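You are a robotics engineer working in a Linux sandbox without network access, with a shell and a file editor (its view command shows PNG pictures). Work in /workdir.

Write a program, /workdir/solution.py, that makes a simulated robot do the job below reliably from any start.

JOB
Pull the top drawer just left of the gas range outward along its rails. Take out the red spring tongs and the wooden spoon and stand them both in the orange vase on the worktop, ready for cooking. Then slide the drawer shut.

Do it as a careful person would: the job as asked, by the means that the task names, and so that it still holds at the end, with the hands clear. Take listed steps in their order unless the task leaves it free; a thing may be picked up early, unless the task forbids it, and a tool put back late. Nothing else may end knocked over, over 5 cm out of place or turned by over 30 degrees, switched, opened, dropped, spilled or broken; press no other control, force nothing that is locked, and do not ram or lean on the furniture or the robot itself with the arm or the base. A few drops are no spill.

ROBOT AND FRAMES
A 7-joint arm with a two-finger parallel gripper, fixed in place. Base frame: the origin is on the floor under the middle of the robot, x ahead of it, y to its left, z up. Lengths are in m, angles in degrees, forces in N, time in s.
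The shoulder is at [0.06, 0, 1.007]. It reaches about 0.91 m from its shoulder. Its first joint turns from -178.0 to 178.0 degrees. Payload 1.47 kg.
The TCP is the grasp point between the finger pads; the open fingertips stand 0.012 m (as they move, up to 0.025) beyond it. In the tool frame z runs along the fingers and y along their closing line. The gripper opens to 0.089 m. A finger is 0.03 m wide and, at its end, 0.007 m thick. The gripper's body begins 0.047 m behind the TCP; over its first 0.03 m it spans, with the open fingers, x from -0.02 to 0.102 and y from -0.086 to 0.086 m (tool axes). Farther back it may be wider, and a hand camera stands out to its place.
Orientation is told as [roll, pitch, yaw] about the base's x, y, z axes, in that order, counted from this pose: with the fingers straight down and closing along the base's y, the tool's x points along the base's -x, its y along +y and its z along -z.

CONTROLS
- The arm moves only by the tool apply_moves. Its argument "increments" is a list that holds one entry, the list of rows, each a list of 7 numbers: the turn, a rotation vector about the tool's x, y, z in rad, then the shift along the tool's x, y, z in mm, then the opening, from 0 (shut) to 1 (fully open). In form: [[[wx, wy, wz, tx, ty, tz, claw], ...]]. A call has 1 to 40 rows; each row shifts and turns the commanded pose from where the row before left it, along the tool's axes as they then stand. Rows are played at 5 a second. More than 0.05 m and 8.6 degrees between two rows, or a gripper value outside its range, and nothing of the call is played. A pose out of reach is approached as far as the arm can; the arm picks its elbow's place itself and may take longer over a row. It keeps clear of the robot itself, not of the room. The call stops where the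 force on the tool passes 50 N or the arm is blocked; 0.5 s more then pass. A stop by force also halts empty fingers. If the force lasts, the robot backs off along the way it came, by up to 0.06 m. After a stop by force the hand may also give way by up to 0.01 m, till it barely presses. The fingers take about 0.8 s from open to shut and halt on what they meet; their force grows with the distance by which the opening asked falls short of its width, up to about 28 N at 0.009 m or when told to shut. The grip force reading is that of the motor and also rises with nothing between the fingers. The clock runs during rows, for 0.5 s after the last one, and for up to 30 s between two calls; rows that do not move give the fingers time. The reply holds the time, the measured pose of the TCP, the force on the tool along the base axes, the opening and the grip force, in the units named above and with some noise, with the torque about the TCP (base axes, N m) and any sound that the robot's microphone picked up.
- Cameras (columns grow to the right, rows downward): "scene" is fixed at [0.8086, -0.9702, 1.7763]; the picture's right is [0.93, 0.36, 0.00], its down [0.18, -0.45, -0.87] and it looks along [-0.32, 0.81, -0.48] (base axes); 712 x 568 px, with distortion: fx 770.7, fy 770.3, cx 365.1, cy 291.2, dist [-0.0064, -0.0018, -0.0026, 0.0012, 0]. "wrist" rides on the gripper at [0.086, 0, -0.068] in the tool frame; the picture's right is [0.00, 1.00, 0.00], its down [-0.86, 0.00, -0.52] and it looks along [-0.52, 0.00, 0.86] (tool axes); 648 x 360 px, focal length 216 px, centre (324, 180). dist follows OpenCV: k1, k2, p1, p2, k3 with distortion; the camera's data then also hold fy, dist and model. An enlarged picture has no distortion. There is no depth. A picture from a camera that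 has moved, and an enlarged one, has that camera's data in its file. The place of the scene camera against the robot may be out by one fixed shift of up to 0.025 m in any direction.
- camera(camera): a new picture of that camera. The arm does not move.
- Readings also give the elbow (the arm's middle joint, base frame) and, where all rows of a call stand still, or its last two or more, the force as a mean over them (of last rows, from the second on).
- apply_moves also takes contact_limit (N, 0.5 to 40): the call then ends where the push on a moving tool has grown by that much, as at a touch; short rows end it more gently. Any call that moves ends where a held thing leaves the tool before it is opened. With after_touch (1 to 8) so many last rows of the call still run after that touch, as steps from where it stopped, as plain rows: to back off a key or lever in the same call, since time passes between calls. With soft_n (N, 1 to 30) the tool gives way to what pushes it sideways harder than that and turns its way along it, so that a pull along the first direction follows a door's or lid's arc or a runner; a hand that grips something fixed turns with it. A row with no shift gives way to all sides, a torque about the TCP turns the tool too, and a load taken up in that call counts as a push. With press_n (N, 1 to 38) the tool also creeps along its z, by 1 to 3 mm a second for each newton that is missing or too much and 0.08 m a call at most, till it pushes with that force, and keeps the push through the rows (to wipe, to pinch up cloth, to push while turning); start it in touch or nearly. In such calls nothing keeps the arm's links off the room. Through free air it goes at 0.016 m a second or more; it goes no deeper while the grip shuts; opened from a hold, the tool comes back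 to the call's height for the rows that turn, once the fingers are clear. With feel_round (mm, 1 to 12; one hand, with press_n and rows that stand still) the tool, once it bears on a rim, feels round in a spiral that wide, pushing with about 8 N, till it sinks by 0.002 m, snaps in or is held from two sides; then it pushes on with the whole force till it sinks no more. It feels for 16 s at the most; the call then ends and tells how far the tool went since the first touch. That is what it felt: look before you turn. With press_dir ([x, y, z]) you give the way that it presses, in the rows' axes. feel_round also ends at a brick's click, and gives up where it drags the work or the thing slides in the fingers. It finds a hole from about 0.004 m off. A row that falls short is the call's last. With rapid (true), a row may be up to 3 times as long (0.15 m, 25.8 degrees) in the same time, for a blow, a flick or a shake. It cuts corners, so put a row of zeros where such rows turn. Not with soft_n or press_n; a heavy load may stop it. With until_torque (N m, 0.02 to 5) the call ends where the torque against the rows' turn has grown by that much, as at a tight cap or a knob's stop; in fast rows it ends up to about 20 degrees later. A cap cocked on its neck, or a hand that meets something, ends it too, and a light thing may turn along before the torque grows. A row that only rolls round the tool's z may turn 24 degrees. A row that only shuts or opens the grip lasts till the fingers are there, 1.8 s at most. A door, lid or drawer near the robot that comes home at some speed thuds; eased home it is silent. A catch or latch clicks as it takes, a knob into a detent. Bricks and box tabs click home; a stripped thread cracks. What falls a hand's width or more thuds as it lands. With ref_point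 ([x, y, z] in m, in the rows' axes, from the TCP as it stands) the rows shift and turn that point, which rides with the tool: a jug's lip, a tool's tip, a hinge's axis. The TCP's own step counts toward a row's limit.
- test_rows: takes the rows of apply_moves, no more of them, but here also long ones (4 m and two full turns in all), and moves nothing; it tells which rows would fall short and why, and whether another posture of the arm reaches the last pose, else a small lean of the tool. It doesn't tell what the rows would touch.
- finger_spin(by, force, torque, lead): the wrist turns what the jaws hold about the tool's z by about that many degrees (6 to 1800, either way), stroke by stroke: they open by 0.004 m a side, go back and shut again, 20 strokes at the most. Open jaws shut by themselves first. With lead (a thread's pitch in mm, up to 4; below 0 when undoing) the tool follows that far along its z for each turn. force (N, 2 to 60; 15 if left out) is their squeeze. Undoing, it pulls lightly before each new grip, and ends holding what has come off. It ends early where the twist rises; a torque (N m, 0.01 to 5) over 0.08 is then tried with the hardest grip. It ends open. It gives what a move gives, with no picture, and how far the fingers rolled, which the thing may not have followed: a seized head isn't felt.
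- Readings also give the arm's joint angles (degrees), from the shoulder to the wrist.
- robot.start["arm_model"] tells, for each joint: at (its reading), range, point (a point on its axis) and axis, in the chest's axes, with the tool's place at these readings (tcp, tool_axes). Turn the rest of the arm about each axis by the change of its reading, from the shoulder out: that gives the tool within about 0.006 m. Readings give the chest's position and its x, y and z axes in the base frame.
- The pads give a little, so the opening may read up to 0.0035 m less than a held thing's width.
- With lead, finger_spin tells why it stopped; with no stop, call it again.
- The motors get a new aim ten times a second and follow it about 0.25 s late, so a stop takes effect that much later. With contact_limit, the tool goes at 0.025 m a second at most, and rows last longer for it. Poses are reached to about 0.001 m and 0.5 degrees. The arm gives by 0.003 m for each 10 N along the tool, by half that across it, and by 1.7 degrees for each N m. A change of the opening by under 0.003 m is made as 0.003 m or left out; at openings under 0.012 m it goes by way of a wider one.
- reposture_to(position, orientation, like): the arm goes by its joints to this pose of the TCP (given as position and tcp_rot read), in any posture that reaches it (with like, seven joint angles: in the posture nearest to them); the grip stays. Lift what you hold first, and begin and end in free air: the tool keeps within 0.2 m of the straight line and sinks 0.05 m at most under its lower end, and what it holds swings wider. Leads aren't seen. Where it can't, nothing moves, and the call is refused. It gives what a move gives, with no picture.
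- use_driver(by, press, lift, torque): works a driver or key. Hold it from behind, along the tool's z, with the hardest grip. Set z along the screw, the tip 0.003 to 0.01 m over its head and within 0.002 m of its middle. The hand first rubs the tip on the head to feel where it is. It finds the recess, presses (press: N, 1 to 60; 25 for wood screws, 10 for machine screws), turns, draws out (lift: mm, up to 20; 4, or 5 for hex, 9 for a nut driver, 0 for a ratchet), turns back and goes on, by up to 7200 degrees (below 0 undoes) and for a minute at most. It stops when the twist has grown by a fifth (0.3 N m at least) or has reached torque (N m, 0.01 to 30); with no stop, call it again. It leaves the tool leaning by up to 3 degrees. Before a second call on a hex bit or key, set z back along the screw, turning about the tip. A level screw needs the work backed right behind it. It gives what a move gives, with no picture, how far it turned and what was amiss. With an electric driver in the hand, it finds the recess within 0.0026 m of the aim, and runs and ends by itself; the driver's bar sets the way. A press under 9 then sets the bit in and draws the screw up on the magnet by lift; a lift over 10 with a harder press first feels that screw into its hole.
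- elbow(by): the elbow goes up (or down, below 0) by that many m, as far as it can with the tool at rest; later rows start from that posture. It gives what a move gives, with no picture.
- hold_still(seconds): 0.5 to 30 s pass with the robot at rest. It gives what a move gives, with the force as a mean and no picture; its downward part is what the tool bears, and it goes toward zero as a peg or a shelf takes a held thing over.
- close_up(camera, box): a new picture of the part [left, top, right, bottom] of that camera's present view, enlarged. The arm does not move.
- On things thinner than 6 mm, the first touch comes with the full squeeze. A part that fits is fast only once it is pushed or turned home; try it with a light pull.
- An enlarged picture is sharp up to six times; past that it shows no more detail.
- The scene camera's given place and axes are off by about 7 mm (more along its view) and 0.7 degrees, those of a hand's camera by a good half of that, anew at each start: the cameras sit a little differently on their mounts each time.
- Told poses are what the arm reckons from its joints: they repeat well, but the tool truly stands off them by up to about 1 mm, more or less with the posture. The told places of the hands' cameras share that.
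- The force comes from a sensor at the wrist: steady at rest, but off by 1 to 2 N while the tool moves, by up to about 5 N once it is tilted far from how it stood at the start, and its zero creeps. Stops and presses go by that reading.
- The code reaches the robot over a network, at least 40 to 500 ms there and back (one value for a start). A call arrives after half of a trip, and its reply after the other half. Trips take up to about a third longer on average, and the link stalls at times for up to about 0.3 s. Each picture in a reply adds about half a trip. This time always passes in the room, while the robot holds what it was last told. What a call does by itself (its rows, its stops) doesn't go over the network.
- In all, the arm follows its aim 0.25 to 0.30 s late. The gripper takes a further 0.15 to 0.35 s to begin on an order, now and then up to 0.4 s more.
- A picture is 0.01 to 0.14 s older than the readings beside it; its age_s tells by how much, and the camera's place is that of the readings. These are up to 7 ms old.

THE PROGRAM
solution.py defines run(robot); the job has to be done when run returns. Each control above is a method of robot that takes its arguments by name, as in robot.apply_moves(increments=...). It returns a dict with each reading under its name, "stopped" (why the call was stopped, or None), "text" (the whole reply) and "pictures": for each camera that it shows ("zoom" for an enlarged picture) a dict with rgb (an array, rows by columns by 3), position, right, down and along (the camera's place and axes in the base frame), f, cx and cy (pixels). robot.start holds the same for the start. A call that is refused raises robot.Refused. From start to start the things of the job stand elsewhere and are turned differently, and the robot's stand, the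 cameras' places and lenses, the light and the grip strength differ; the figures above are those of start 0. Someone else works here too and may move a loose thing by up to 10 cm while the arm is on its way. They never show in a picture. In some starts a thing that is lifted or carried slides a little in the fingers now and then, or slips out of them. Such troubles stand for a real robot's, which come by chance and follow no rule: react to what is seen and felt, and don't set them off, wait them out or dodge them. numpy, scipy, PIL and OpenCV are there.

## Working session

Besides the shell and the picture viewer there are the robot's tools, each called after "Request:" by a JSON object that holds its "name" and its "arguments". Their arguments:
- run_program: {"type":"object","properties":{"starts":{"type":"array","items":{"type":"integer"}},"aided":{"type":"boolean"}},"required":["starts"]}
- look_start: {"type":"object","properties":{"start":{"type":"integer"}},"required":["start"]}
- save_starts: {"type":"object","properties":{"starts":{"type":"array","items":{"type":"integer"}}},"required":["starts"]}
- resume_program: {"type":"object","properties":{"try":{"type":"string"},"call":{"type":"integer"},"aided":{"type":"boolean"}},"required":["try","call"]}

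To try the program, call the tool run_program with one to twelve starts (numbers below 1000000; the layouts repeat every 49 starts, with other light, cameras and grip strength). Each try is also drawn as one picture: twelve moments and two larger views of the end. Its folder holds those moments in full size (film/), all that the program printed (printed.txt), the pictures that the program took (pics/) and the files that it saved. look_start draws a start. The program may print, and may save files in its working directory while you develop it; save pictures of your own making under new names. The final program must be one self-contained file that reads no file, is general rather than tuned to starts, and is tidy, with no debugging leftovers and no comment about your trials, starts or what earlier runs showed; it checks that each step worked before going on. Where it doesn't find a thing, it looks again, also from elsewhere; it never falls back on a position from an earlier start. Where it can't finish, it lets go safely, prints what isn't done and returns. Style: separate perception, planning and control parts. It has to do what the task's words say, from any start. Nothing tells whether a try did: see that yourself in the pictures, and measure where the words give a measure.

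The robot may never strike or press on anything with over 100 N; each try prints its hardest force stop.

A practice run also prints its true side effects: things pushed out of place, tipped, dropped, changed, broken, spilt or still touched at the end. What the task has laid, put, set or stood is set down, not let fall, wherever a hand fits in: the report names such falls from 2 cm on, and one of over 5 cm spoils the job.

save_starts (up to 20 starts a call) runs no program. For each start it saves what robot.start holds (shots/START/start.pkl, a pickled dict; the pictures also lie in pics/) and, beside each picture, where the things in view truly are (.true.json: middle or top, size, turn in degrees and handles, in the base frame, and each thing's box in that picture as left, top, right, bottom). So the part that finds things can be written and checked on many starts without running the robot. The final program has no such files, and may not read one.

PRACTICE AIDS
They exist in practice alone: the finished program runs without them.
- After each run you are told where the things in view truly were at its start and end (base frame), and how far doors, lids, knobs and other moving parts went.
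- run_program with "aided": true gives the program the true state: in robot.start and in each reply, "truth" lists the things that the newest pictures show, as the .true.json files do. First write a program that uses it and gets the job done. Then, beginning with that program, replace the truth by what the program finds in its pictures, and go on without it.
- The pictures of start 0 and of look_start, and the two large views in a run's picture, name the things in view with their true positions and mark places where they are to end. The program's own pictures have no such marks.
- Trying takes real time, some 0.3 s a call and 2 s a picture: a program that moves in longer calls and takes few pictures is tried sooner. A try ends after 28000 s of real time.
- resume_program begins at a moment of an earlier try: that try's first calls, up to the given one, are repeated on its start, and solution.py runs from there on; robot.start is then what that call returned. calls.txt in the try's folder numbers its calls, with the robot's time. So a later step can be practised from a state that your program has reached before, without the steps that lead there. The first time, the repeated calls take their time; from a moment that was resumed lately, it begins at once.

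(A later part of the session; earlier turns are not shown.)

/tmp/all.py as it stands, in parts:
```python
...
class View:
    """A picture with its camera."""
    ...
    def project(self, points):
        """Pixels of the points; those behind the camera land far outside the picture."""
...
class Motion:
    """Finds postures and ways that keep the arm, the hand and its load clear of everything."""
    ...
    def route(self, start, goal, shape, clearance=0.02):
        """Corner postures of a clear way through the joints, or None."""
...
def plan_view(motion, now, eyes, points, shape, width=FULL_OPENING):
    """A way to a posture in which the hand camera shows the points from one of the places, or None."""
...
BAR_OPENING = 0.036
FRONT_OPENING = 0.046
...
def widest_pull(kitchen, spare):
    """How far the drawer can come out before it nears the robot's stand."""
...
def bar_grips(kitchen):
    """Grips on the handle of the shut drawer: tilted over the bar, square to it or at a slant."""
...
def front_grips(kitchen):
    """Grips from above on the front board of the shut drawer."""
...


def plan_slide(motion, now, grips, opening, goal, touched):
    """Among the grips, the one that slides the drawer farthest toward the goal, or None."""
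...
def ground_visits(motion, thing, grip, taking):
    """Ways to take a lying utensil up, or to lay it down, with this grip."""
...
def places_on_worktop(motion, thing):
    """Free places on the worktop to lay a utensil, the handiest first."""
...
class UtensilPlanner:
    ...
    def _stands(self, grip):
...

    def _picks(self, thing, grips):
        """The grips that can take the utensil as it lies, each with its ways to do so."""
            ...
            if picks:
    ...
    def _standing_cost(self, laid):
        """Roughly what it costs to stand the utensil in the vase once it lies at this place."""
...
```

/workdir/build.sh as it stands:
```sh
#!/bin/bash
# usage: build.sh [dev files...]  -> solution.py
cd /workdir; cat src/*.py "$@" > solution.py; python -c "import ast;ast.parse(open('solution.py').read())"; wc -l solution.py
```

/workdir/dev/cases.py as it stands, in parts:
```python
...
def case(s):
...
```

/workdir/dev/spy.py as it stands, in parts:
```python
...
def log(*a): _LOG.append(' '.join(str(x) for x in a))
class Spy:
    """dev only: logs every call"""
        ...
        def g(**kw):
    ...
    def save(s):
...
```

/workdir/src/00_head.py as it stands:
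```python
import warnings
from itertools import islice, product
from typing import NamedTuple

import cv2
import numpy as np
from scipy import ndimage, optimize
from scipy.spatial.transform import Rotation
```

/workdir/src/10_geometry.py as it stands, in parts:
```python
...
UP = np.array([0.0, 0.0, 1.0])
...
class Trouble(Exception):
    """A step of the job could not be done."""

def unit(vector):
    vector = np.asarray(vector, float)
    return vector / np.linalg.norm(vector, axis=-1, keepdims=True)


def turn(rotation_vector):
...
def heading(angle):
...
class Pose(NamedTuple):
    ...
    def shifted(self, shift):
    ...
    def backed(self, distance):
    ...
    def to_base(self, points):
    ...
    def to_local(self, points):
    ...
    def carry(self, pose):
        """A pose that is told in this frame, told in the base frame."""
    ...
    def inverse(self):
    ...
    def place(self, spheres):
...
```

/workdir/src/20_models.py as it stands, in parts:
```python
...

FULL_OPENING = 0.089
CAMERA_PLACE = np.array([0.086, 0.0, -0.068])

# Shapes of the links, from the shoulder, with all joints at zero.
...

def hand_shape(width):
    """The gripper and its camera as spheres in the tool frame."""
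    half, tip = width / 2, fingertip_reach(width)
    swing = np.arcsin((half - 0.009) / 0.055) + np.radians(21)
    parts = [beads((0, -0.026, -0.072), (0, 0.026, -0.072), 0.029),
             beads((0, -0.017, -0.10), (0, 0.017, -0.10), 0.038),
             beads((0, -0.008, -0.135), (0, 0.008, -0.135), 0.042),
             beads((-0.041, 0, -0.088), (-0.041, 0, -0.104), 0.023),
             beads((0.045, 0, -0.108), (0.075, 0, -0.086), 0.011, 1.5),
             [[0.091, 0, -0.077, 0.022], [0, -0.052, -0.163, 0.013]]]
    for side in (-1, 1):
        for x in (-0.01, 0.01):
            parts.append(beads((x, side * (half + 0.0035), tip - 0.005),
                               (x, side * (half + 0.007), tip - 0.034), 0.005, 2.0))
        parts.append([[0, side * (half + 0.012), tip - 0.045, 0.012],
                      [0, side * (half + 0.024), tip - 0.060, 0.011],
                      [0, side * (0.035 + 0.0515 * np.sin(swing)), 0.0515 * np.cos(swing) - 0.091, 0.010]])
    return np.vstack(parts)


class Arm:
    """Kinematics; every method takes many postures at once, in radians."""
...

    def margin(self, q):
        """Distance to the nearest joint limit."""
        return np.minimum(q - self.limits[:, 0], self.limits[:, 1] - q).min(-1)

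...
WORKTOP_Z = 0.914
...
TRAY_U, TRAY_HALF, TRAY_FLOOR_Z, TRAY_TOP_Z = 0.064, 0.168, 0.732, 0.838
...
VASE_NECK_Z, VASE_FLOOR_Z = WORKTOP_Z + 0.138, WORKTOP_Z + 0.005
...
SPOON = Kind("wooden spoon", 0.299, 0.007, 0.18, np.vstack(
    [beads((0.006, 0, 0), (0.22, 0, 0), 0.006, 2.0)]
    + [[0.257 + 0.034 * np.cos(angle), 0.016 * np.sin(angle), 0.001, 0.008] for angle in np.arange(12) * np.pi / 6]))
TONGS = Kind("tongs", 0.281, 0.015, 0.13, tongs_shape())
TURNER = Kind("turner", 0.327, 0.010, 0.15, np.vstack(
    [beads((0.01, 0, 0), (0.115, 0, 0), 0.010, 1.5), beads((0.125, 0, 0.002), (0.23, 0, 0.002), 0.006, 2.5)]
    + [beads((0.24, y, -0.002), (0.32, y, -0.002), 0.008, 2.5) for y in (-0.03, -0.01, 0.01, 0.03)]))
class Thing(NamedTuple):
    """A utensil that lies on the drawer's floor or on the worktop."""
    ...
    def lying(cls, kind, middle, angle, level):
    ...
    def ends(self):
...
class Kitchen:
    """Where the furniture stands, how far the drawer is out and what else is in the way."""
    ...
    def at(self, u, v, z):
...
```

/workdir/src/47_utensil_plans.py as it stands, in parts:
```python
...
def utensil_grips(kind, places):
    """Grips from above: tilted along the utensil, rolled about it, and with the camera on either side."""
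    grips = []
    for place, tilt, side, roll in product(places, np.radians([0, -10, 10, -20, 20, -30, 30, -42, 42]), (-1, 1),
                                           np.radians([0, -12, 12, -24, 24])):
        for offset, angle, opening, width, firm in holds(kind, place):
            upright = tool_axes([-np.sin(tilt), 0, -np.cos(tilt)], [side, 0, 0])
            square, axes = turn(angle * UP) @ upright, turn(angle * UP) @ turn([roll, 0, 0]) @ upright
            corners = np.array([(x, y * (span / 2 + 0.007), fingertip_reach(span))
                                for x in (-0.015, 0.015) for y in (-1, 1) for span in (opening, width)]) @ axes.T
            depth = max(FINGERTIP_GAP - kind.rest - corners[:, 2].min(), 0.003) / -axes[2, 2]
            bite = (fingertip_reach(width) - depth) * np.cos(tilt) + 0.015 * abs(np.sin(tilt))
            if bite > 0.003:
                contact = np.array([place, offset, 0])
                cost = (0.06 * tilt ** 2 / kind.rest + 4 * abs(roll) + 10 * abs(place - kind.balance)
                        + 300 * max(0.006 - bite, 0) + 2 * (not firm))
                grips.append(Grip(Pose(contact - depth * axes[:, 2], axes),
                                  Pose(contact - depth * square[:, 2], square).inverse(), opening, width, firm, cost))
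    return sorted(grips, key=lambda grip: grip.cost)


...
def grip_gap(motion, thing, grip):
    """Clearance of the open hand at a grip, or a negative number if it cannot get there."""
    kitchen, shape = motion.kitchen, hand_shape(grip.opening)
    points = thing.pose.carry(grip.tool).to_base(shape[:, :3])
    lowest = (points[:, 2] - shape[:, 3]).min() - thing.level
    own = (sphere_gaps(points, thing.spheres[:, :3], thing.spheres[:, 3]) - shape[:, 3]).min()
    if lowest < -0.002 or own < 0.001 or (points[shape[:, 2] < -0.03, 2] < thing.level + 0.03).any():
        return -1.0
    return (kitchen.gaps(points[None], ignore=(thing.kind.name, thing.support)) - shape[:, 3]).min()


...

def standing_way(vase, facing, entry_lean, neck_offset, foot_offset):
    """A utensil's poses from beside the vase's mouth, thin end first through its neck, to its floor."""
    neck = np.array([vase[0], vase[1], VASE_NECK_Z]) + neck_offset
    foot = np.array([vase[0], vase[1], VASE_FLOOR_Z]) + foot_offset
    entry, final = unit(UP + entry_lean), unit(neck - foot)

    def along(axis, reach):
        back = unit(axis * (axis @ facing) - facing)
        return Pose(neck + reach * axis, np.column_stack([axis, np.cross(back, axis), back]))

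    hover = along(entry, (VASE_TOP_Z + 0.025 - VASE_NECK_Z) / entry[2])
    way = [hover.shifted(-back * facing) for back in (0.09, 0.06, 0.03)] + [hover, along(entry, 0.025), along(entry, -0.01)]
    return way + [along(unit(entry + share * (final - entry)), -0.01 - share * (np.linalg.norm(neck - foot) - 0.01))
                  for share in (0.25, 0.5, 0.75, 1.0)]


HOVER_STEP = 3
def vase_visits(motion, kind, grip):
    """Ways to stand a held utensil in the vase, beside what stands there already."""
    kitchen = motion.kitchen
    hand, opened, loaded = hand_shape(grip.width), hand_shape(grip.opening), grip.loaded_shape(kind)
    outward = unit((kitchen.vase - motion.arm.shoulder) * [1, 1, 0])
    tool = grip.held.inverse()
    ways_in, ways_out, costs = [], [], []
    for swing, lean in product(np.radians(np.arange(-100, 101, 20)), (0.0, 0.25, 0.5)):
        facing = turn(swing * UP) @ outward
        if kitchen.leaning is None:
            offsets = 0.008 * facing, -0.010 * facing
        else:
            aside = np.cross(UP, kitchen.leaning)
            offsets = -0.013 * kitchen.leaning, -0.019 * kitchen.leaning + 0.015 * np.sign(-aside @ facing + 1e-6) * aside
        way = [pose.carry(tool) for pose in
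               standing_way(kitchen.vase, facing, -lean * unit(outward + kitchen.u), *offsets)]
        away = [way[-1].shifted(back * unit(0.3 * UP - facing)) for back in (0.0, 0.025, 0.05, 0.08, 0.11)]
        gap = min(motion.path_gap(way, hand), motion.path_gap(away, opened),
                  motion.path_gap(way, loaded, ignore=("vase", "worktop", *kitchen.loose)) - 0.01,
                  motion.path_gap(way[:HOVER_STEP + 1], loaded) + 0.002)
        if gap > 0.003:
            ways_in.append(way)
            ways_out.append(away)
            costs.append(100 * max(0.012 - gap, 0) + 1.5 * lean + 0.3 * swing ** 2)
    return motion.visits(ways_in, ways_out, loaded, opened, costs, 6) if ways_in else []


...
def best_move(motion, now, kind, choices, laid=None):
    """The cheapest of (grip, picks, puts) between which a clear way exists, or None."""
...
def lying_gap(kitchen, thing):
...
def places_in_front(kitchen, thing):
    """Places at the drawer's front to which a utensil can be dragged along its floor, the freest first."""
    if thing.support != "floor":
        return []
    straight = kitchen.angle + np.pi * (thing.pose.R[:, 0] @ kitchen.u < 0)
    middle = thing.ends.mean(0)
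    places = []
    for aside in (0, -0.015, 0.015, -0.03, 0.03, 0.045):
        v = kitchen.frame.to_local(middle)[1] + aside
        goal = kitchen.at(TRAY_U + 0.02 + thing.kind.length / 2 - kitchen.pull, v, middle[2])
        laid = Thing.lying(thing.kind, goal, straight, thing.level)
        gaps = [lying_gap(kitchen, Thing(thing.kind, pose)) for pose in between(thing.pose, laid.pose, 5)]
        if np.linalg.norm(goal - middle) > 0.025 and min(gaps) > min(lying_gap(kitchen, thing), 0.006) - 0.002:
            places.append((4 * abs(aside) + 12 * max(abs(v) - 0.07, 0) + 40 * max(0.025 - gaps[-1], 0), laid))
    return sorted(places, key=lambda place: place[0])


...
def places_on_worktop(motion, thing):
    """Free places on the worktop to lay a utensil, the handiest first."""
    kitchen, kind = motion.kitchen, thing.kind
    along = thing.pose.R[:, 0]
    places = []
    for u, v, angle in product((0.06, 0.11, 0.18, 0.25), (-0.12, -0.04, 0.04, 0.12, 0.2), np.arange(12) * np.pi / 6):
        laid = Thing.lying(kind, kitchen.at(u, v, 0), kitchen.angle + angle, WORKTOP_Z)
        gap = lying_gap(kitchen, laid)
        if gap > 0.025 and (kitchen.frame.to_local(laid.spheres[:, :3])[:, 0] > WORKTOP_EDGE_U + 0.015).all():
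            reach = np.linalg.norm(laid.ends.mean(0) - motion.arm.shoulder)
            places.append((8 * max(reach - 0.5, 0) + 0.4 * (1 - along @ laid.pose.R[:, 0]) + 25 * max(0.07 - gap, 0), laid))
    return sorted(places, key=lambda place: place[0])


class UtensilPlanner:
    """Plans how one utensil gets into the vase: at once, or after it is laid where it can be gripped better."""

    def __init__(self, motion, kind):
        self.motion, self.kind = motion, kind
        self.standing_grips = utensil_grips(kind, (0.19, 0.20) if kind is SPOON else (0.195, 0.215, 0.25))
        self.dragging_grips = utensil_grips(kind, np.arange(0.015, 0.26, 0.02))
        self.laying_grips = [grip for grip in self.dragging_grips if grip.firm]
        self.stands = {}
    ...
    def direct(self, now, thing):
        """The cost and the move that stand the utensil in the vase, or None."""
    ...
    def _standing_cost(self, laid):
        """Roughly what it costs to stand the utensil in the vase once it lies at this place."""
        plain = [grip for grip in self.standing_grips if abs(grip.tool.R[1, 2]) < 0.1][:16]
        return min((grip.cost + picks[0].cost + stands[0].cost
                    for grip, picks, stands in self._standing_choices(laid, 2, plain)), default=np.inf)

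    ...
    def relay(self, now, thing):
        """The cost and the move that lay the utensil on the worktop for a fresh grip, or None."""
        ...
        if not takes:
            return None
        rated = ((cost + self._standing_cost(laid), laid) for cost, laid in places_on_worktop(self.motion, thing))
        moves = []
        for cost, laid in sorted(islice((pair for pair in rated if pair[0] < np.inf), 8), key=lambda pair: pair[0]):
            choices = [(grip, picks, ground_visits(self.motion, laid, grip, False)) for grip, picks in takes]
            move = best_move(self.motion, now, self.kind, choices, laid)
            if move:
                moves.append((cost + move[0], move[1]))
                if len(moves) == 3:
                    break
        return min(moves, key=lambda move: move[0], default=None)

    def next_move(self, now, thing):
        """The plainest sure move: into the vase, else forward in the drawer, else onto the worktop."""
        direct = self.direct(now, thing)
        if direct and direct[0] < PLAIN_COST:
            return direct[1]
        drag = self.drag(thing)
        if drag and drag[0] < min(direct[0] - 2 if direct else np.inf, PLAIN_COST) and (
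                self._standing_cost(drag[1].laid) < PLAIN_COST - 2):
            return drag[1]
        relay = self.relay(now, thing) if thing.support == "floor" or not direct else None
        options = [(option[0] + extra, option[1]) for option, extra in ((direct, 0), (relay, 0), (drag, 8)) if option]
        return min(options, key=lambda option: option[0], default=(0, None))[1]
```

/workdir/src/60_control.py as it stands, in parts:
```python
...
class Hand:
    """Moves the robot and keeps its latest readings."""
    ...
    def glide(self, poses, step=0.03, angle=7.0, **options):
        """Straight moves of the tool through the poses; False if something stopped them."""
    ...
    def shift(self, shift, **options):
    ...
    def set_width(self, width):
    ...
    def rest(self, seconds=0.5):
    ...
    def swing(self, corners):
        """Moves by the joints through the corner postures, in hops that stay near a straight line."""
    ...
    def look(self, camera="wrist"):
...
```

```bash
cd /workdir && python - <<'EOF'
s=open('src/47_utensil_plans.py').read()
s=s.replace('''        if np.linalg.norm(goal - middle) > 0.025 and min(gaps) > min(lying_gap(kitchen, thing), 0.006) - 0.002:
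''','''        gain = (middle - goal) @ kitchen.u + (abs(v - aside) > 0.11) * (abs(v - aside) - abs(v))
        if gain > 0.028 and min(gaps) > min(lying_gap(kitchen, thing), 0.006) - 0.002:
''')
s=s.replace('''10 * abs(place - kind.balance)
                        + 300 * max(0.006 - bite, 0) + 2 * (not firm))''','''5 * lever + 30 * max(lever - 0.08, 0)
                        + 300 * max(0.006 - bite, 0) + 2 * (not firm))''').replace('''                contact = np.array([place, offset, 0])
''','''                contact, lever = np.array([place, offset, 0]), abs(place - kind.balance)
''')
old=s[s.index("        drag = self.drag(thing)\n"):]
s=s.replace(old,'''        drag = self.drag(thing)
        if drag and not (direct and direct[0] < drag[0] + 2):
            return drag[1]
        relay = self.relay(now, thing) if thing.support == "floor" or not direct else None
        return min(filter(None, (direct, relay)), key=lambda option: option[0], default=(0, None))[1]
''')
s=s.replace('''        if kitchen.leaning is None:
            offsets = 0.008 * facing, -0.010 * facing
        else:
            aside = np.cross(UP, kitchen.leaning)
            offsets = -0.013 * kitchen.leaning, -0.019 * kitchen.leaning + 0.015 * np.sign(-aside @ facing + 1e-6) * aside
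        way = [pose.carry(tool) for pose in
               standing_way(kitchen.vase, facing, -lean * unit(outward + kitchen.u), *offsets)]
''','''        neck, feet = room_in_vase(kitchen, facing)
        way = [pose.carry(tool) for pose in standing_way(facing, -lean * unit(outward + kitchen.u), neck, feet[0])]
''')
old=s[s.index("def standing_way"):s.index("    entry, final =")]
s=s.replace(old,'''def room_in_vase(kitchen, facing):
    """Where a utensil is to pass the vase's neck, and places on its floor for its foot, the best first.

    The first one leans away from the hand; the second one goes into the half of the neck that is left.
    """
    neck, floor = (np.array([*kitchen.vase[:2], z]) for z in (VASE_NECK_Z, VASE_FLOOR_Z))
    if kitchen.leaning is None:
        return neck + 0.008 * facing, [floor - 0.008 * facing, floor]
    free = -kitchen.leaning
    side = np.sign(np.cross(free, -facing)[2] + 1e-6)
    return neck + 0.013 * free, [floor + 0.022 * turn(angle * side * UP) @ free for angle in np.radians([60, -60, 100, -100])]


def standing_way(facing, entry_lean, neck, foot):
    """A utensil's poses from beside the vase's mouth, thin end first through its neck, to its floor."""
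''')
open('src/47_utensil_plans.py','w').write(s)
EOF
cat > src/70_job.py <<'EOF'
class Job:
    """The steps of the job, each with its checks and its way of recovering."""

    def __init__(self, robot):
        self.hand = Hand(robot, Arm(robot.start))
        self.kitchen = self.motion = None
        self.things = {}

    # ------------------------------------------------------------------ moving about

    def go_to(self, posture, shape=None):
        way = self.motion.route(self.hand.q, posture, hand_shape(self.hand.width) if shape is None else shape)
        if not way:
            raise Mishap("no clear way")
        self.insist(self.hand.swing(way))

    def insist(self, went_well):
        if not went_well:
            raise Mishap(self.hand.stopped or "a check failed")

    def finish_way(self, way):
        """Goes on from the nearest pose of a way to its end, whatever stopped the hand before."""
        for _ in range(2):
            nearest = int(np.argmin([np.linalg.norm(pose.p - self.hand.pose.p) for pose in way]))
            if self.hand.glide(way[min(nearest + 1, len(way) - 1):], step=0.025):
                return

    def view_from(self, eyes, points):
        """A picture of the points from one of the places, both told in the kitchen's axes, or None."""
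        frame, width = self.kitchen.frame, self.hand.width
        way = plan_view(self.motion, self.hand.q, frame.to_base(eyes), frame.to_base(points), hand_shape(width), width)
        return self.hand.look() if way and self.hand.swing(way) else None

    # ------------------------------------------------------------------ the drawer

    def slide_drawer(self, goal):
        """Slides the drawer to the goal by its handle, or by its front board where the handle is out of reach."""
        kitchen, hand = self.kitchen, self.hand
        for _ in range(5):
            if abs(kitchen.pull - goal) < (0.015 if goal else 0.001):
                return
            plans = [plan_slide(self.motion, hand.q, bar_grips(kitchen), BAR_OPENING, goal, ("bar",))]
            if not plans[0] or abs(plans[0].goal - goal) > 0.01:
                plans.append(plan_slide(self.motion, hand.q, front_grips(kitchen), FRONT_OPENING, goal, ("front",)))
            plan = min(filter(None, plans), key=lambda plan: abs(plan.goal - goal), default=None)
            if not plan:
                return
            try:
                self.slide_once(plan)
            except Mishap as mishap:
                print("The drawer:", mishap)

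    def slide_once(self, plan):
        kitchen, hand = self.kitchen, self.hand
        hand.set_width(plan.opening)
        self.go_to(plan.posture)
        grip = self.aim_at_drawer(plan)
        try:
            self.insist(hand.glide([grip.backed(0.03)], step=0.02) and hand.glide([grip], contact_limit=8))
            hand.set_width(0)
            self.insist(0.007 < hand.width < plan.opening - 0.012)
            start, way = kitchen.pull, np.sign(plan.goal - kitchen.pull)
            homing = plan.goal == 0
            gripped = hand.pose
            moved = hand.glide([gripped.shifted((start - plan.goal - 0.02 * homing) * kitchen.u)], step=0.016)
            if moved and homing:
                hand.shift(0.04 * kitchen.u, step=0.004, contact_limit=10)
            kitchen.pull = max(start + (gripped.p - hand.pose.p) @ kitchen.u - 0.004 * way, 0)
            if homing and hand.stopped and kitchen.pull < 0.012:
                kitchen.pull = 0.0
        finally:
            hand.set_width(plan.opening)
            hand.glide([hand.pose.backed(0.07)])

    # ------------------------------------------------------------------ the utensils

    def note(self, thing):
        self.things[thing.kind.name] = thing
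        self.kitchen.loose[thing.kind.name] = thing.spheres

    def forget(self, kind):
        self.things.pop(kind.name, None)
        self.kitchen.loose.pop(kind.name, None)

    def bring_to_vase(self, kind):
        planner = UtensilPlanner(self.motion, kind)
        for _ in range(10):
            thing = self.find(kind)
            move = planner.next_move(self.hand.q, thing)
            if not move:
                raise Trouble(f"no grip on the {kind.name} is within reach")
            try:
                self.take(thing, move)
                if not move.carry:
                    self.drag(move)
                elif move.laid:
                    self.lift_and_carry(kind, move)
                    self.lay(move)
                else:
                    self.lift_and_carry(kind, move)
                    return self.stand(kind, move)
            except Mishap as mishap:
                print(f"The {kind.name}: {mishap}")
        raise Trouble(f"the {kind.name} would not go into the vase")

    def take(self, thing, move):
        """Goes down to the utensil till the fingertips touch what it lies on, and closes the jaws."""
        hand, grip, way = self.hand, move.grip, move.pick.way_in
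        hand.set_width(grip.opening)
        self.go_to(move.pick.first)
        way = self.aim_at_thing(thing, way)
        try:
            self.insist(hand.glide(way[:-2], step=0.025))
            way = self.aim_at_thing(thing, move.pick.way_in)
            hand.glide([*way[-3:], way[-1].shifted(-0.005 * UP)], contact_limit=3)
            self.insist(hand.pose.p[2] < way[-1].p[2] + 0.004)
            hand.shift(0.0006 * UP)
            hand.set_width(0)
            self.check_hold(grip)
        except Mishap:
            hand.set_width(grip.opening)
            self.finish_way(way[::-1])
            raise
        self.forget(thing.kind)

    def check_hold(self, grip):
        if not 0.4 * grip.width < self.hand.width < 1.3 * grip.width + 0.004:
            raise Mishap("it is not between the fingers")

    def drag(self, move):
        way = [pose.shifted(0.002 * UP) for pose in move.pick.way_out]
        self.hand.glide(way[1:], step=0.012)
        self.hand.set_width(move.grip.opening)
        self.finish_way(move.put.way_out)
        self.note(move.laid)

    def lift_and_carry(self, kind, move):
        hand, way = self.hand, move.pick.way_out
        if not (hand.glide(way[1:3], step=0.01) and hand.glide(way[3:], step=0.02)):
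            reason = hand.stopped
            self.finish_way(way)
            raise Mishap(reason)
        self.check_hold(move.grip)
        self.insist(hand.swing([hand.q, *move.carry[1:]]))
        self.check_hold(move.grip)

    def lay(self, move):
        hand, way = self.hand, move.put.way_in
        if hand.glide(way[:-2], step=0.02):
            hand.glide([*way[-2:], way[-1].shifted(-0.005 * UP)], contact_limit=3)
        hand.set_width(move.grip.opening)
        self.finish_way(move.put.way_out)
        self.note(move.laid)

    def stand(self, kind, move):
        hand, kitchen = self.hand, self.kitchen
        poses = [tool.carry(move.grip.held) for tool in move.put.way_in]
        self.insist(hand.glide(move.put.way_in[:HOVER_STEP + 1], step=0.02))
        planned = kitchen.vase
        held = self.aim_at_vase(kind, move.grip.held)
        tool = held.inverse()
        poses = [pose.shifted(kitchen.vase - planned) for pose in poses]
        self.insist(hand.glide([poses[HOVER_STEP].carry(tool)], step=0.01))
        facing = unit(-poses[-1].R[:, 2] * [1, 1, 0])
        neck, feet = room_in_vase(kitchen, facing)
        way = poses[HOVER_STEP + 1:]
        for foot in feet:
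            if way is None:
                way = standing_way(facing, np.zeros(3), neck, foot)[-3:]
                hand.glide([hand.pose.shifted(0.03 * UP), way[0].carry(tool)], step=0.012)
            way.append(way[-1].shifted(-0.02 * way[-1].R[:, 0]))
            hand.glide([pose.carry(tool) for pose in way], contact_limit=3)
            short = hand.pose.to_base(held.p)[2] - VASE_FLOOR_Z
            print("short %.0f" % (short * 1000), end=" ")
            if short < 0.012:
                break
            way = None
        standing = hand.pose.carry(held)
        hand.set_width(move.grip.opening)
        offset = hand.pose.p - move.put.way_out[0].p
        hand.glide([Pose(pose.p + offset, hand.pose.R) for pose in move.put.way_out[1:]], step=0.015)
        self.check_standing(kind, standing)


EOF
python - <<'EOF'
s=open('/workdir/src/10_geometry.py').read()
s=s.replace('''def unit(''','''class Mishap(Exception):
    """Something did not go as planned; the step can be tried again."""


def unit(''')
open('/workdir/src/10_geometry.py','w').write(s)
EOF
cat > dev/p8.py <<'EOF'
def true_thing(robot,k,kind):
    t=robot.truth.get(kind.name)
    if not t: return None
    a=np.radians(t['yaw']); c=np.array(t['centre'])
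    if kind is TONGS:
        h=np.array(t['handles'][0]); s=np.sign((h-c)@heading(a+np.pi/2))
        c=c+s*.014*heading(a+np.pi/2)-.0065*heading(a)
    return Thing.lying(kind,c,a,WORKTOP_Z if c[2]>.9 else TRAY_FLOOR_Z)
def gdesc(g):
    c=g.tool.p+g.tool.R[:,2]*g.tool.p[2]/-g.tool.R[2,2]; z=g.held.R[:,0]
    return 'L%.0f y%.0f t%.0f c%d r%.0f'%(c[0]*1e3,c[1]*1e3,np.degrees(np.arcsin(-z[2])),np.sign(z[0]),np.degrees(np.arccos(np.clip(g.tool.R[:,1]@g.held.R[1],-1,1))))
class Dev(Job):
    def pic(s,tag,cam='wrist'): log('TAG',tag,cam); return s.hand.look(cam)
    def zoom(s,tag):
        robot=s.hand.robot;k=s.kitchen; log('TAG',tag,'zoom')
        sv=View(robot.start['pictures']['scene']); c=sv.project(k.vase+[0,0,.16]); r=.29*sv.focal[0]/np.linalg.norm(k.vase-sv.camera.p)
        robot.close_up(camera='scene',box=[int(max(0,c[0]-r)),int(max(0,c[1]-r)),int(min(sv.size[0],c[0]+r)),int(min(sv.size[1],c[1]+r))])
    def aim_at_drawer(s,plan): s.pic('pregrip'); return plan.grip
    def top(s):
        d=s.kitchen.pull; log('TAG top')
        s.view_from([(-d/2+0.02,v,z) for z in (1.04,1.09) for v in (0,-.04,.04)],[(u,v,.735) for u in (0.07-d,0.03) for v in (-.16,0,.16)])
    def find(s,kind):
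        robot=s.hand.robot;k=s.kitchen
        if kind.name in s.things: s.pic('after')
        elif getattr(s,'lost',0):
            s.hand.rest(1); s.pic('lost','scene'); t=robot.truth[kind.name]; print('LIES',np.round(k.frame.to_local(t['centre']),2),'tilt',t['tilt'],t['foot_top_z'],end=' ')
            if t['centre'][2]>.9: c=k.frame.to_local(t['centre']); log('TAG worktop'); s.view_from([(c[0]-b,c[1],1.25) for b in (0,.1,.2)],[c+[x,y,0] for x in(-.15,.15) for y in (-.15,.15)])
            else: s.top()
        else: s.top()
        s.lost=0
        k.pull=robot.truth['pan cabinet right drawer']['now']; k.vase=np.array(robot.truth['vase']['centre'])
        for kd in (TONGS,SPOON,TURNER):
            if kd.name not in s.done and true_thing(robot,k,kd): s.note(true_thing(robot,k,kd))
        return s.things[kind.name]
    def aim_at_thing(s,thing,way):
        s.pic('aim'); t=true_thing(s.hand.robot,s.kitchen,thing.kind); d=np.linalg.norm(t.ends-thing.ends,axis=1).max()
        if d>.004: raise Mishap('MOVED %.3f at z %.2f'%(d,s.hand.pose.p[2]))
        return way
    def inhand(s,kind):
        t=s.hand.robot.truth[kind.name]; return s.hand.pose.to_local(t['centre']),s.hand.pose.to_local(t['handles'][0])
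    def take(s,thing,move):
        print('\n'+thing.kind.name[0],'stand' if not move.laid else 'lay' if move.carry else 'drag',gdesc(move.grip),end=' '); log('PLAN',gdesc(move.grip))
        Job.take(s,thing,move); s.c0=s.inhand(thing.kind); s.lost=1
        print('dz%.1f w%.1f'%((s.hand.pose.p[2]-move.pick.way_in[-1].p[2])*1000,s.hand.width*1000),end=' ')
    def slip(s,kind):
        c,h=s.inhand(kind); print('slip',np.round((c-s.c0[0])*1000).astype(int)[[0,2]],np.round((h-s.c0[1])*1000).astype(int)[[0,2]],end=' '); return c,h
    def lay(s,move): s.slip(move.laid.kind); Job.lay(s,move)
    def aim_at_vase(s,kind,held):
        s.pic('hover'); s.zoom('hover'); c,h=s.slip(kind); c0,h0=s.c0
        v=np.array(s.hand.robot.truth['vase']['centre'])
        if np.linalg.norm(v-s.kitchen.vase)>.003: print('VASEMOVED',(v-s.kitchen.vase).round(3),end=' ')
        s.kitchen.vase=v
        if max(np.linalg.norm(c-c0),np.linalg.norm(h-h0))<.003: return held
        a=np.cross(h0-c0,h-c)[1]/np.linalg.norm(h-c)**2; R=turn([0,a,0])
        return Pose(h+R@(held.p-h0),R@held.R)
    def check_standing(s,kind,pose):
        s.pic('stood'); s.zoom('stood'); t=s.hand.robot.truth[kind.name]; print('foot',t['foot_top_z'][0],end=' ')
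        s.kitchen.loose[kind.name]=pose.place(kind.shape); s.kitchen.leaning=unit(pose.R[:,0]*[1,1,0]); s.done.add(kind.name); s.lost=0
def run(robot):
    robot=Spy(robot)
    try:
        j=Dev(robot); j.done=set()
        dr=robot.truth['pan cabinet right drawer']; H=np.array(dr['handles'][0]); u=-unit(dr['axis'])
        k=j.kitchen=Kitchen(H,np.arctan2(u[1],u[0])); k.vase=np.array(robot.truth['vase']['centre']); j.motion=Motion(j.hand.arm,k)
        j.slide_drawer(min(0.39,widest_pull(k,0.006)))
        for kind in (TONGS,SPOON):
            try: j.bring_to_vase(kind)
            except Trouble as e: print(e)
        j.slide_drawer(0.0); j.pic('end','scene')
    finally: robot.save()
EOF
./build.sh dev/spy.py dev/p8.py; export OMP_NUM_THREADS=1; (python dev/plan_all.py 14 18 20 24 25 > /tmp/o1 2>&1 &  python dev/plan_all.py 26 34 41 43 46 > /tmp/o2 2>&1; wait); sort -n /tmp/o1 /tmp/o2
```

```text
1455 solution.py
14 t 8s: stand L250 y30 t10 c1 r0 3.3 | w 4s: lay L75 y0 t-20 c-1 r0 3.6, stand L200 y0 t-0 c-1 r0 -0.0
18 t 9s: stand L215 y27 t10 c1 r12 2.4 | w 5s: drag L55 y0 t-0 c1 r0 3.6, lay L135 y0 t-20 c-1 r0 2.4, stand L200 y0 t-0 c-1 r0 -0.0
20 t 9s: lay L95 y14 t-30 c-1 r24 3.6, stand L195 y25 t-10 c1 r0 -0.0 | w 1s: stand L200 y0 t-0 c1 r0 2.7
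24 t 4s: stand L250 y30 t20 c1 r0 1.0 | w 5s: drag L75 y0 t-10 c1 r0 1.6, lay L95 y0 t-10 c1 r0 1.7, stand L200 y0 t-10 c1 r0 0.0
25 t 10s: drag L135 y18 t-10 c-1 r12 2.2, NONE | w 8s: drag L135 y0 t-10 c-1 r0 0.6, NONE
26 t 11s: lay L95 y14 t-30 c-1 r0 3.8, stand L195 y-25 t-0 c-1 r0 0.0 | w 6s: lay L15 y0 t-20 c-1 r0 5.7, stand L200 y0 t-10 c-1 r0 -0.0
34 t 7s: drag L135 y18 t-10 c-1 r24 2.0, lay L115 y16 t-0 c-1 r0 1.1, stand L195 y-25 t-0 c-1 r0 -0.0 | w 5s: lay L35 y0 t-20 c-1 r0 2.2, stand L200 y0 t-0 c-1 r0 -0.0
41 t 7s: stand L250 y-30 t-0 c-1 r0 3.1 | w 5s: drag L55 y0 t-0 c1 r0 3.9, lay L135 y0 t-20 c-1 r0 2.8, stand L200 y0 t-0 c-1 r0 -0.0
43 t 8s: drag L135 y18 t-20 c-1 r12 1.9, lay L115 y16 t-0 c-1 r0 1.1, stand L195 y25 t-0 c-1 r0 -0.0 | w 5s: lay L55 y0 t-10 c-1 r0 1.3, stand L200 y0 t-0 c-1 r0 0.0
46 t 3s: stand L215 y-27 t10 c-1 r0 1.6 | w 10s: lay L95 y0 t-10 c1 r0 2.7, stand L190 y0 t-10 c1 r0 0.0
```

```bash
cd /workdir && cat > /tmp/r.py <<'EOF'
exec(open('/workdir/dev/cases.py').read())
k,m,T,q,d=case(25); kind=SPOON; del k.loose['tongs']
print(k.frame.to_local(k.vase),k.frame.to_local(m.arm.shoulder))
P=UtensilPlanner(m,kind); th=T[kind.name]
takes=list(islice(P._picks(th,P.laying_grips),6)); print([gdesc(g) for g,_ in takes])
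for cost,laid in places_on_worktop(m,th)[:14]:
    print('%.1f'%cost,np.round(k.frame.to_local(laid.ends.mean(0))[:2],2),'%.0f'%np.degrees(np.arctan2(laid.pose.R[:,0]@k.v,laid.pose.R[:,0]@k.u)),'%.1f'%P._standing_cost(laid),[len(ground_visits(m,laid,g,False)) for g,_ in takes])
print([(gdesc(g),len(P._stands(g))) for g in P.standing_grips[:40] if abs(g.tool.R[1,2])<.1])
EOF
OMP_NUM_THREADS=1 python /tmp/r.py
```

```text
[0.10748023 0.05515433 1.        ] [-0.49432138  0.10389096  1.007     ]
['L115 y0 t-0 c-1 r0', 'L135 y0 t-10 c-1 r0', 'L95 y0 t-0 c-1 r0', 'L115 y0 t-10 c-1 r0', 'L95 y0 t-10 c-1 r0', 'L95 y0 t10 c-1 r0']
1.7 [ 0.18 -0.12] 0 inf [0, 9, 9, 6, 9, 0]
1.8 [ 0.18 -0.04] 30 inf [0, 0, 15, 0, 7, 0]
2.2 [ 0.25 -0.04] 30 inf [0, 0, 0, 0, 0, 0]
2.3 [ 0.25 -0.12] 0 inf [0, 0, 0, 0, 0, 0]
2.3 [ 0.18 -0.04] 0 inf [0, 0, 0, 0, 0, 0]
2.4 [ 0.18 -0.04] 60 inf [0, 0, 0, 0, 3, 0]
2.5 [ 0.18 -0.04] -150 0.9 [0, 0, 0, 0, 0, 0]
2.5 [ 0.18 -0.12] -180 0.1 [0, 0, 0, 0, 0, 0]
2.6 [0.18 0.12] -30 inf [0, 0, 0, 0, 0, 0]
2.7 [0.18 0.2 ] -30 inf [7, 7, 10, 10, 9, 0]
2.8 [0.18 0.12] -60 inf [0, 0, 12, 15, 11, 0]
2.8 [ 0.18 -0.04] -120 0.4 [0, 0, 0, 0, 0, 0]
2.8 [ 0.25 -0.04] 0 inf [0, 0, 0, 0, 6, 0]
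2.9 [ 0.25 -0.04] -150 1.2 [0, 0, 0, 0, 0, 0]
[('L190 y0 t-0 c-1 r0', 74), ('L190 y0 t-0 c1 r0', 67), ('L200 y0 t-0 c-1 r0', 76), ('L200 y0 t-0 c1 r0', 68), ('L190 y0 t-10 c-1 r0', 64), ('L190 y0 t-10 c1 r0', 53), ('L190 y0 t10 c-1 r0', 84), ('L190 y0 t10 c1 r0', 64), ('L200 y0 t-10 c-1 r0', 63), ('L200 y0 t-10 c1 r0', 53), ('L200 y0 t10 c-1 r0', 78), ('L200 y0 t10 c1 r0', 65), ('L190 y0 t-20 c-1 r0', 0), ('L190 y0 t-20 c1 r0', 0), ('L190 y0 t20 c-1 r0', 67), ('L190 y0 t20 c1 r0', 63), ('L200 y0 t-20 c-1 r0', 0), ('L200 y0 t-20 c1 r0', 53), ('L200 y0 t20 c-1 r0', 70), ('L200 y0 t20 c1 r0', 61), ('L190 y0 t-30 c-1 r0', 0), ('L190 y0 t-30 c1 r0', 0), ('L190 y0 t30 c-1 r0', 80), ('L190 y0 t30 c1 r0', 80), ('L200 y0 t-30 c-1 r0', 0), ('L200 y0 t-30 c1 r0', 0), ('L200 y0 t30 c-1 r0', 77), ('L200 y0 t30 c1 r0', 90), ('L190 y0 t-42 c-1 r0', 0), ('L190 y0 t-42 c1 r0', 0), ('L190 y0 t42 c-1 r0', 69), ('L190 y0 t42 c1 r0', 66), ('L200 y0 t-42 c-1 r0', 0), ('L200 y0 t-42 c1 r0', 0), ('L200 y0 t42 c-1 r0', 67), ('L200 y0 t42 c1 r0', 68)]
```

```bash
cd /workdir && python - <<'EOF'
s=open('src/20_models.py').read()
s=s.replace('''    def margin(self, q):''','''    def may_reach(self, pose):
        """A quick test that rules out poses which would put the wrist too far from the shoulder."""
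        wrist, shoulder = self.tool.to_local(self.points[5]), pose.to_local(self.shoulder)
        return np.hypot(np.hypot(*shoulder[:2]) - np.hypot(*wrist[:2]), shoulder[2] - wrist[2]) < WRIST_REACH

    def margin(self, q):''').replace("FULL_OPENING = 0.089\n","FULL_OPENING = 0.089\nWRIST_REACH = 0.645\n")
open('src/20_models.py','w').write(s)
s=open('src/47_utensil_plans.py').read()
s=s.replace('''    kitchen, shape = motion.kitchen, hand_shape(grip.opening)
    points = thing.pose.carry(grip.tool).to_base(shape[:, :3])
''','''    kitchen, tool = motion.kitchen, thing.pose.carry(grip.tool)
    if not motion.arm.may_reach(tool):
        return -1.0
    shape = hand_shape(grip.opening)
    points = tool.to_base(shape[:, :3])
''')
old=s[s.index("    for u, v, angle in product((0.06"):s.index("class UtensilPlanner")]
s=s.replace(old,'''    for u, v, angle in product((0.05, 0.09, 0.13, 0.19, 0.25), np.arange(-0.15, 0.26, 0.05), np.arange(12) * np.pi / 6):
        laid = Thing.lying(kind, kitchen.at(u, v, 0), kitchen.angle + angle, WORKTOP_Z)
        foot, head = kitchen.frame.to_local(laid.ends)[:, 0]
        gap = lying_gap(kitchen, laid)
        if gap > 0.025 and head > 0.045 and foot > (-0.05 if kind is SPOON else 0.03):
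            reach = np.linalg.norm(laid.ends.mean(0) - motion.arm.shoulder)
            places.append((8 * max(reach - 0.5, 0) + 0.4 * (1 - along @ laid.pose.R[:, 0]) + 25 * max(0.07 - gap, 0)
                           + 15 * max(0.03 - foot, 0), laid))
    return sorted(places, key=lambda place: place[0])


''')
old=s[s.index("        rated = ((cost + self._standing_cost"):s.index("        return min(moves, key=lambda move: move[0], default=None)\n\n    def next_move")]
s=s.replace(old,'''        moves = []
        for cost, laid in places_on_worktop(self.motion, thing):
            if all(grip_gap(self.motion, laid, grip) < 0.003 for grip, _ in takes):
                continue
            cost += self._standing_cost(laid)
            if cost == np.inf:
                continue
            choices = [(grip, picks, ground_visits(self.motion, laid, grip, False)) for grip, picks in takes]
            move = best_move(self.motion, now, self.kind, choices, laid)
            if move:
                moves.append((cost + move[0], move[1]))
                if len(moves) == 3:
                    break
''')
s=s.replace("if abs(grip.tool.R[1, 2]) < 0.1][:16]","if abs(grip.tool.R[1, 2]) < 0.1 and grip.cost < 3]")
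s=s.replace("def hand_shape","def hand_shape")
open('src/47_utensil_plans.py','w').write(s)
s=open('src/20_models.py').read()
s=s.replace("def hand_shape(width):","@lru_cache(maxsize=None)\ndef hand_shape(width):"); open('src/20_models.py','w').write(s)
s=open('src/00_head.py').read().replace("from itertools","from functools import lru_cache\nfrom itertools"); open('src/00_head.py','w').write(s)
EOF
./build.sh dev/spy.py dev/p8.py; export OMP_NUM_THREADS=1; (python dev/plan_all.py 14 18 20 24 25 > /tmp/o1 2>&1 &  python dev/plan_all.py 26 34 41 43 46 > /tmp/o2 2>&1; wait); sort -n /tmp/o1 /tmp/o2
```

```text
1472 solution.py
14 t 6s: stand L250 y30 t10 c1 r0 3.3 | w 3s: lay L75 y0 t-20 c-1 r0 3.4, stand L200 y0 t-0 c-1 r0 -0.0
18 t 7s: stand L215 y27 t10 c1 r12 2.4 | w 5s: drag L55 y0 t-0 c1 r0 3.6, lay L135 y0 t-20 c-1 r0 2.4, stand L200 y0 t-0 c-1 r0 -0.0
20 t 8s: lay L95 y14 t-30 c-1 r24 3.6, stand L195 y25 t-0 c-1 r0 -0.0 | w 1s: stand L200 y0 t-0 c1 r0 2.5
24 t 4s: stand L250 y30 t20 c1 r0 1.0 | w 4s: drag L75 y0 t-10 c1 r0 1.6, lay L95 y0 t-10 c1 r0 1.7, stand L200 y0 t-10 c-1 r0 -0.0
25 t 16s: drag L135 y18 t-10 c-1 r12 2.2, lay L95 y14 t-0 c1 r0 1.7, stand L215 y-27 t-20 c1 r0 0.0 | w 5s: drag L135 y0 t-10 c-1 r0 0.7, lay L95 y0 t-10 c1 r0 1.8, stand L200 y0 t-10 c1 r0 -0.0
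26 t 7s: lay L95 y14 t-30 c-1 r0 3.8, stand L195 y-25 t-0 c-1 r0 -0.0 | w 5s: lay L15 y0 t-20 c-1 r0 5.0, stand L200 y0 t-0 c-1 r0 -0.0
34 t 5s: drag L135 y18 t-10 c-1 r24 2.0, lay L115 y16 t-0 c-1 r0 1.1, stand L195 y25 t-0 c-1 r0 -0.0 | w 4s: lay L35 y0 t-20 c-1 r0 2.1, stand L200 y0 t-0 c-1 r0 -0.0
41 t 7s: stand L250 y-30 t-0 c-1 r0 3.1 | w 5s: drag L55 y0 t-0 c1 r0 3.9, lay L135 y0 t-20 c-1 r0 3.0, stand L200 y0 t-0 c-1 r0 -0.0
43 t 6s: drag L135 y18 t-20 c-1 r12 1.9, lay L115 y16 t-0 c-1 r0 1.1, stand L195 y25 t-0 c-1 r0 -0.0 | w 5s: lay L55 y0 t-10 c-1 r0 1.2, stand L200 y0 t-0 c-1 r0 -0.0
46 t 3s: stand L215 y-27 t10 c-1 r0 1.6 | w 5s: lay L115 y0 t-10 c-1 r0 2.4, stand L200 y0 t-10 c-1 r0 0.5
```

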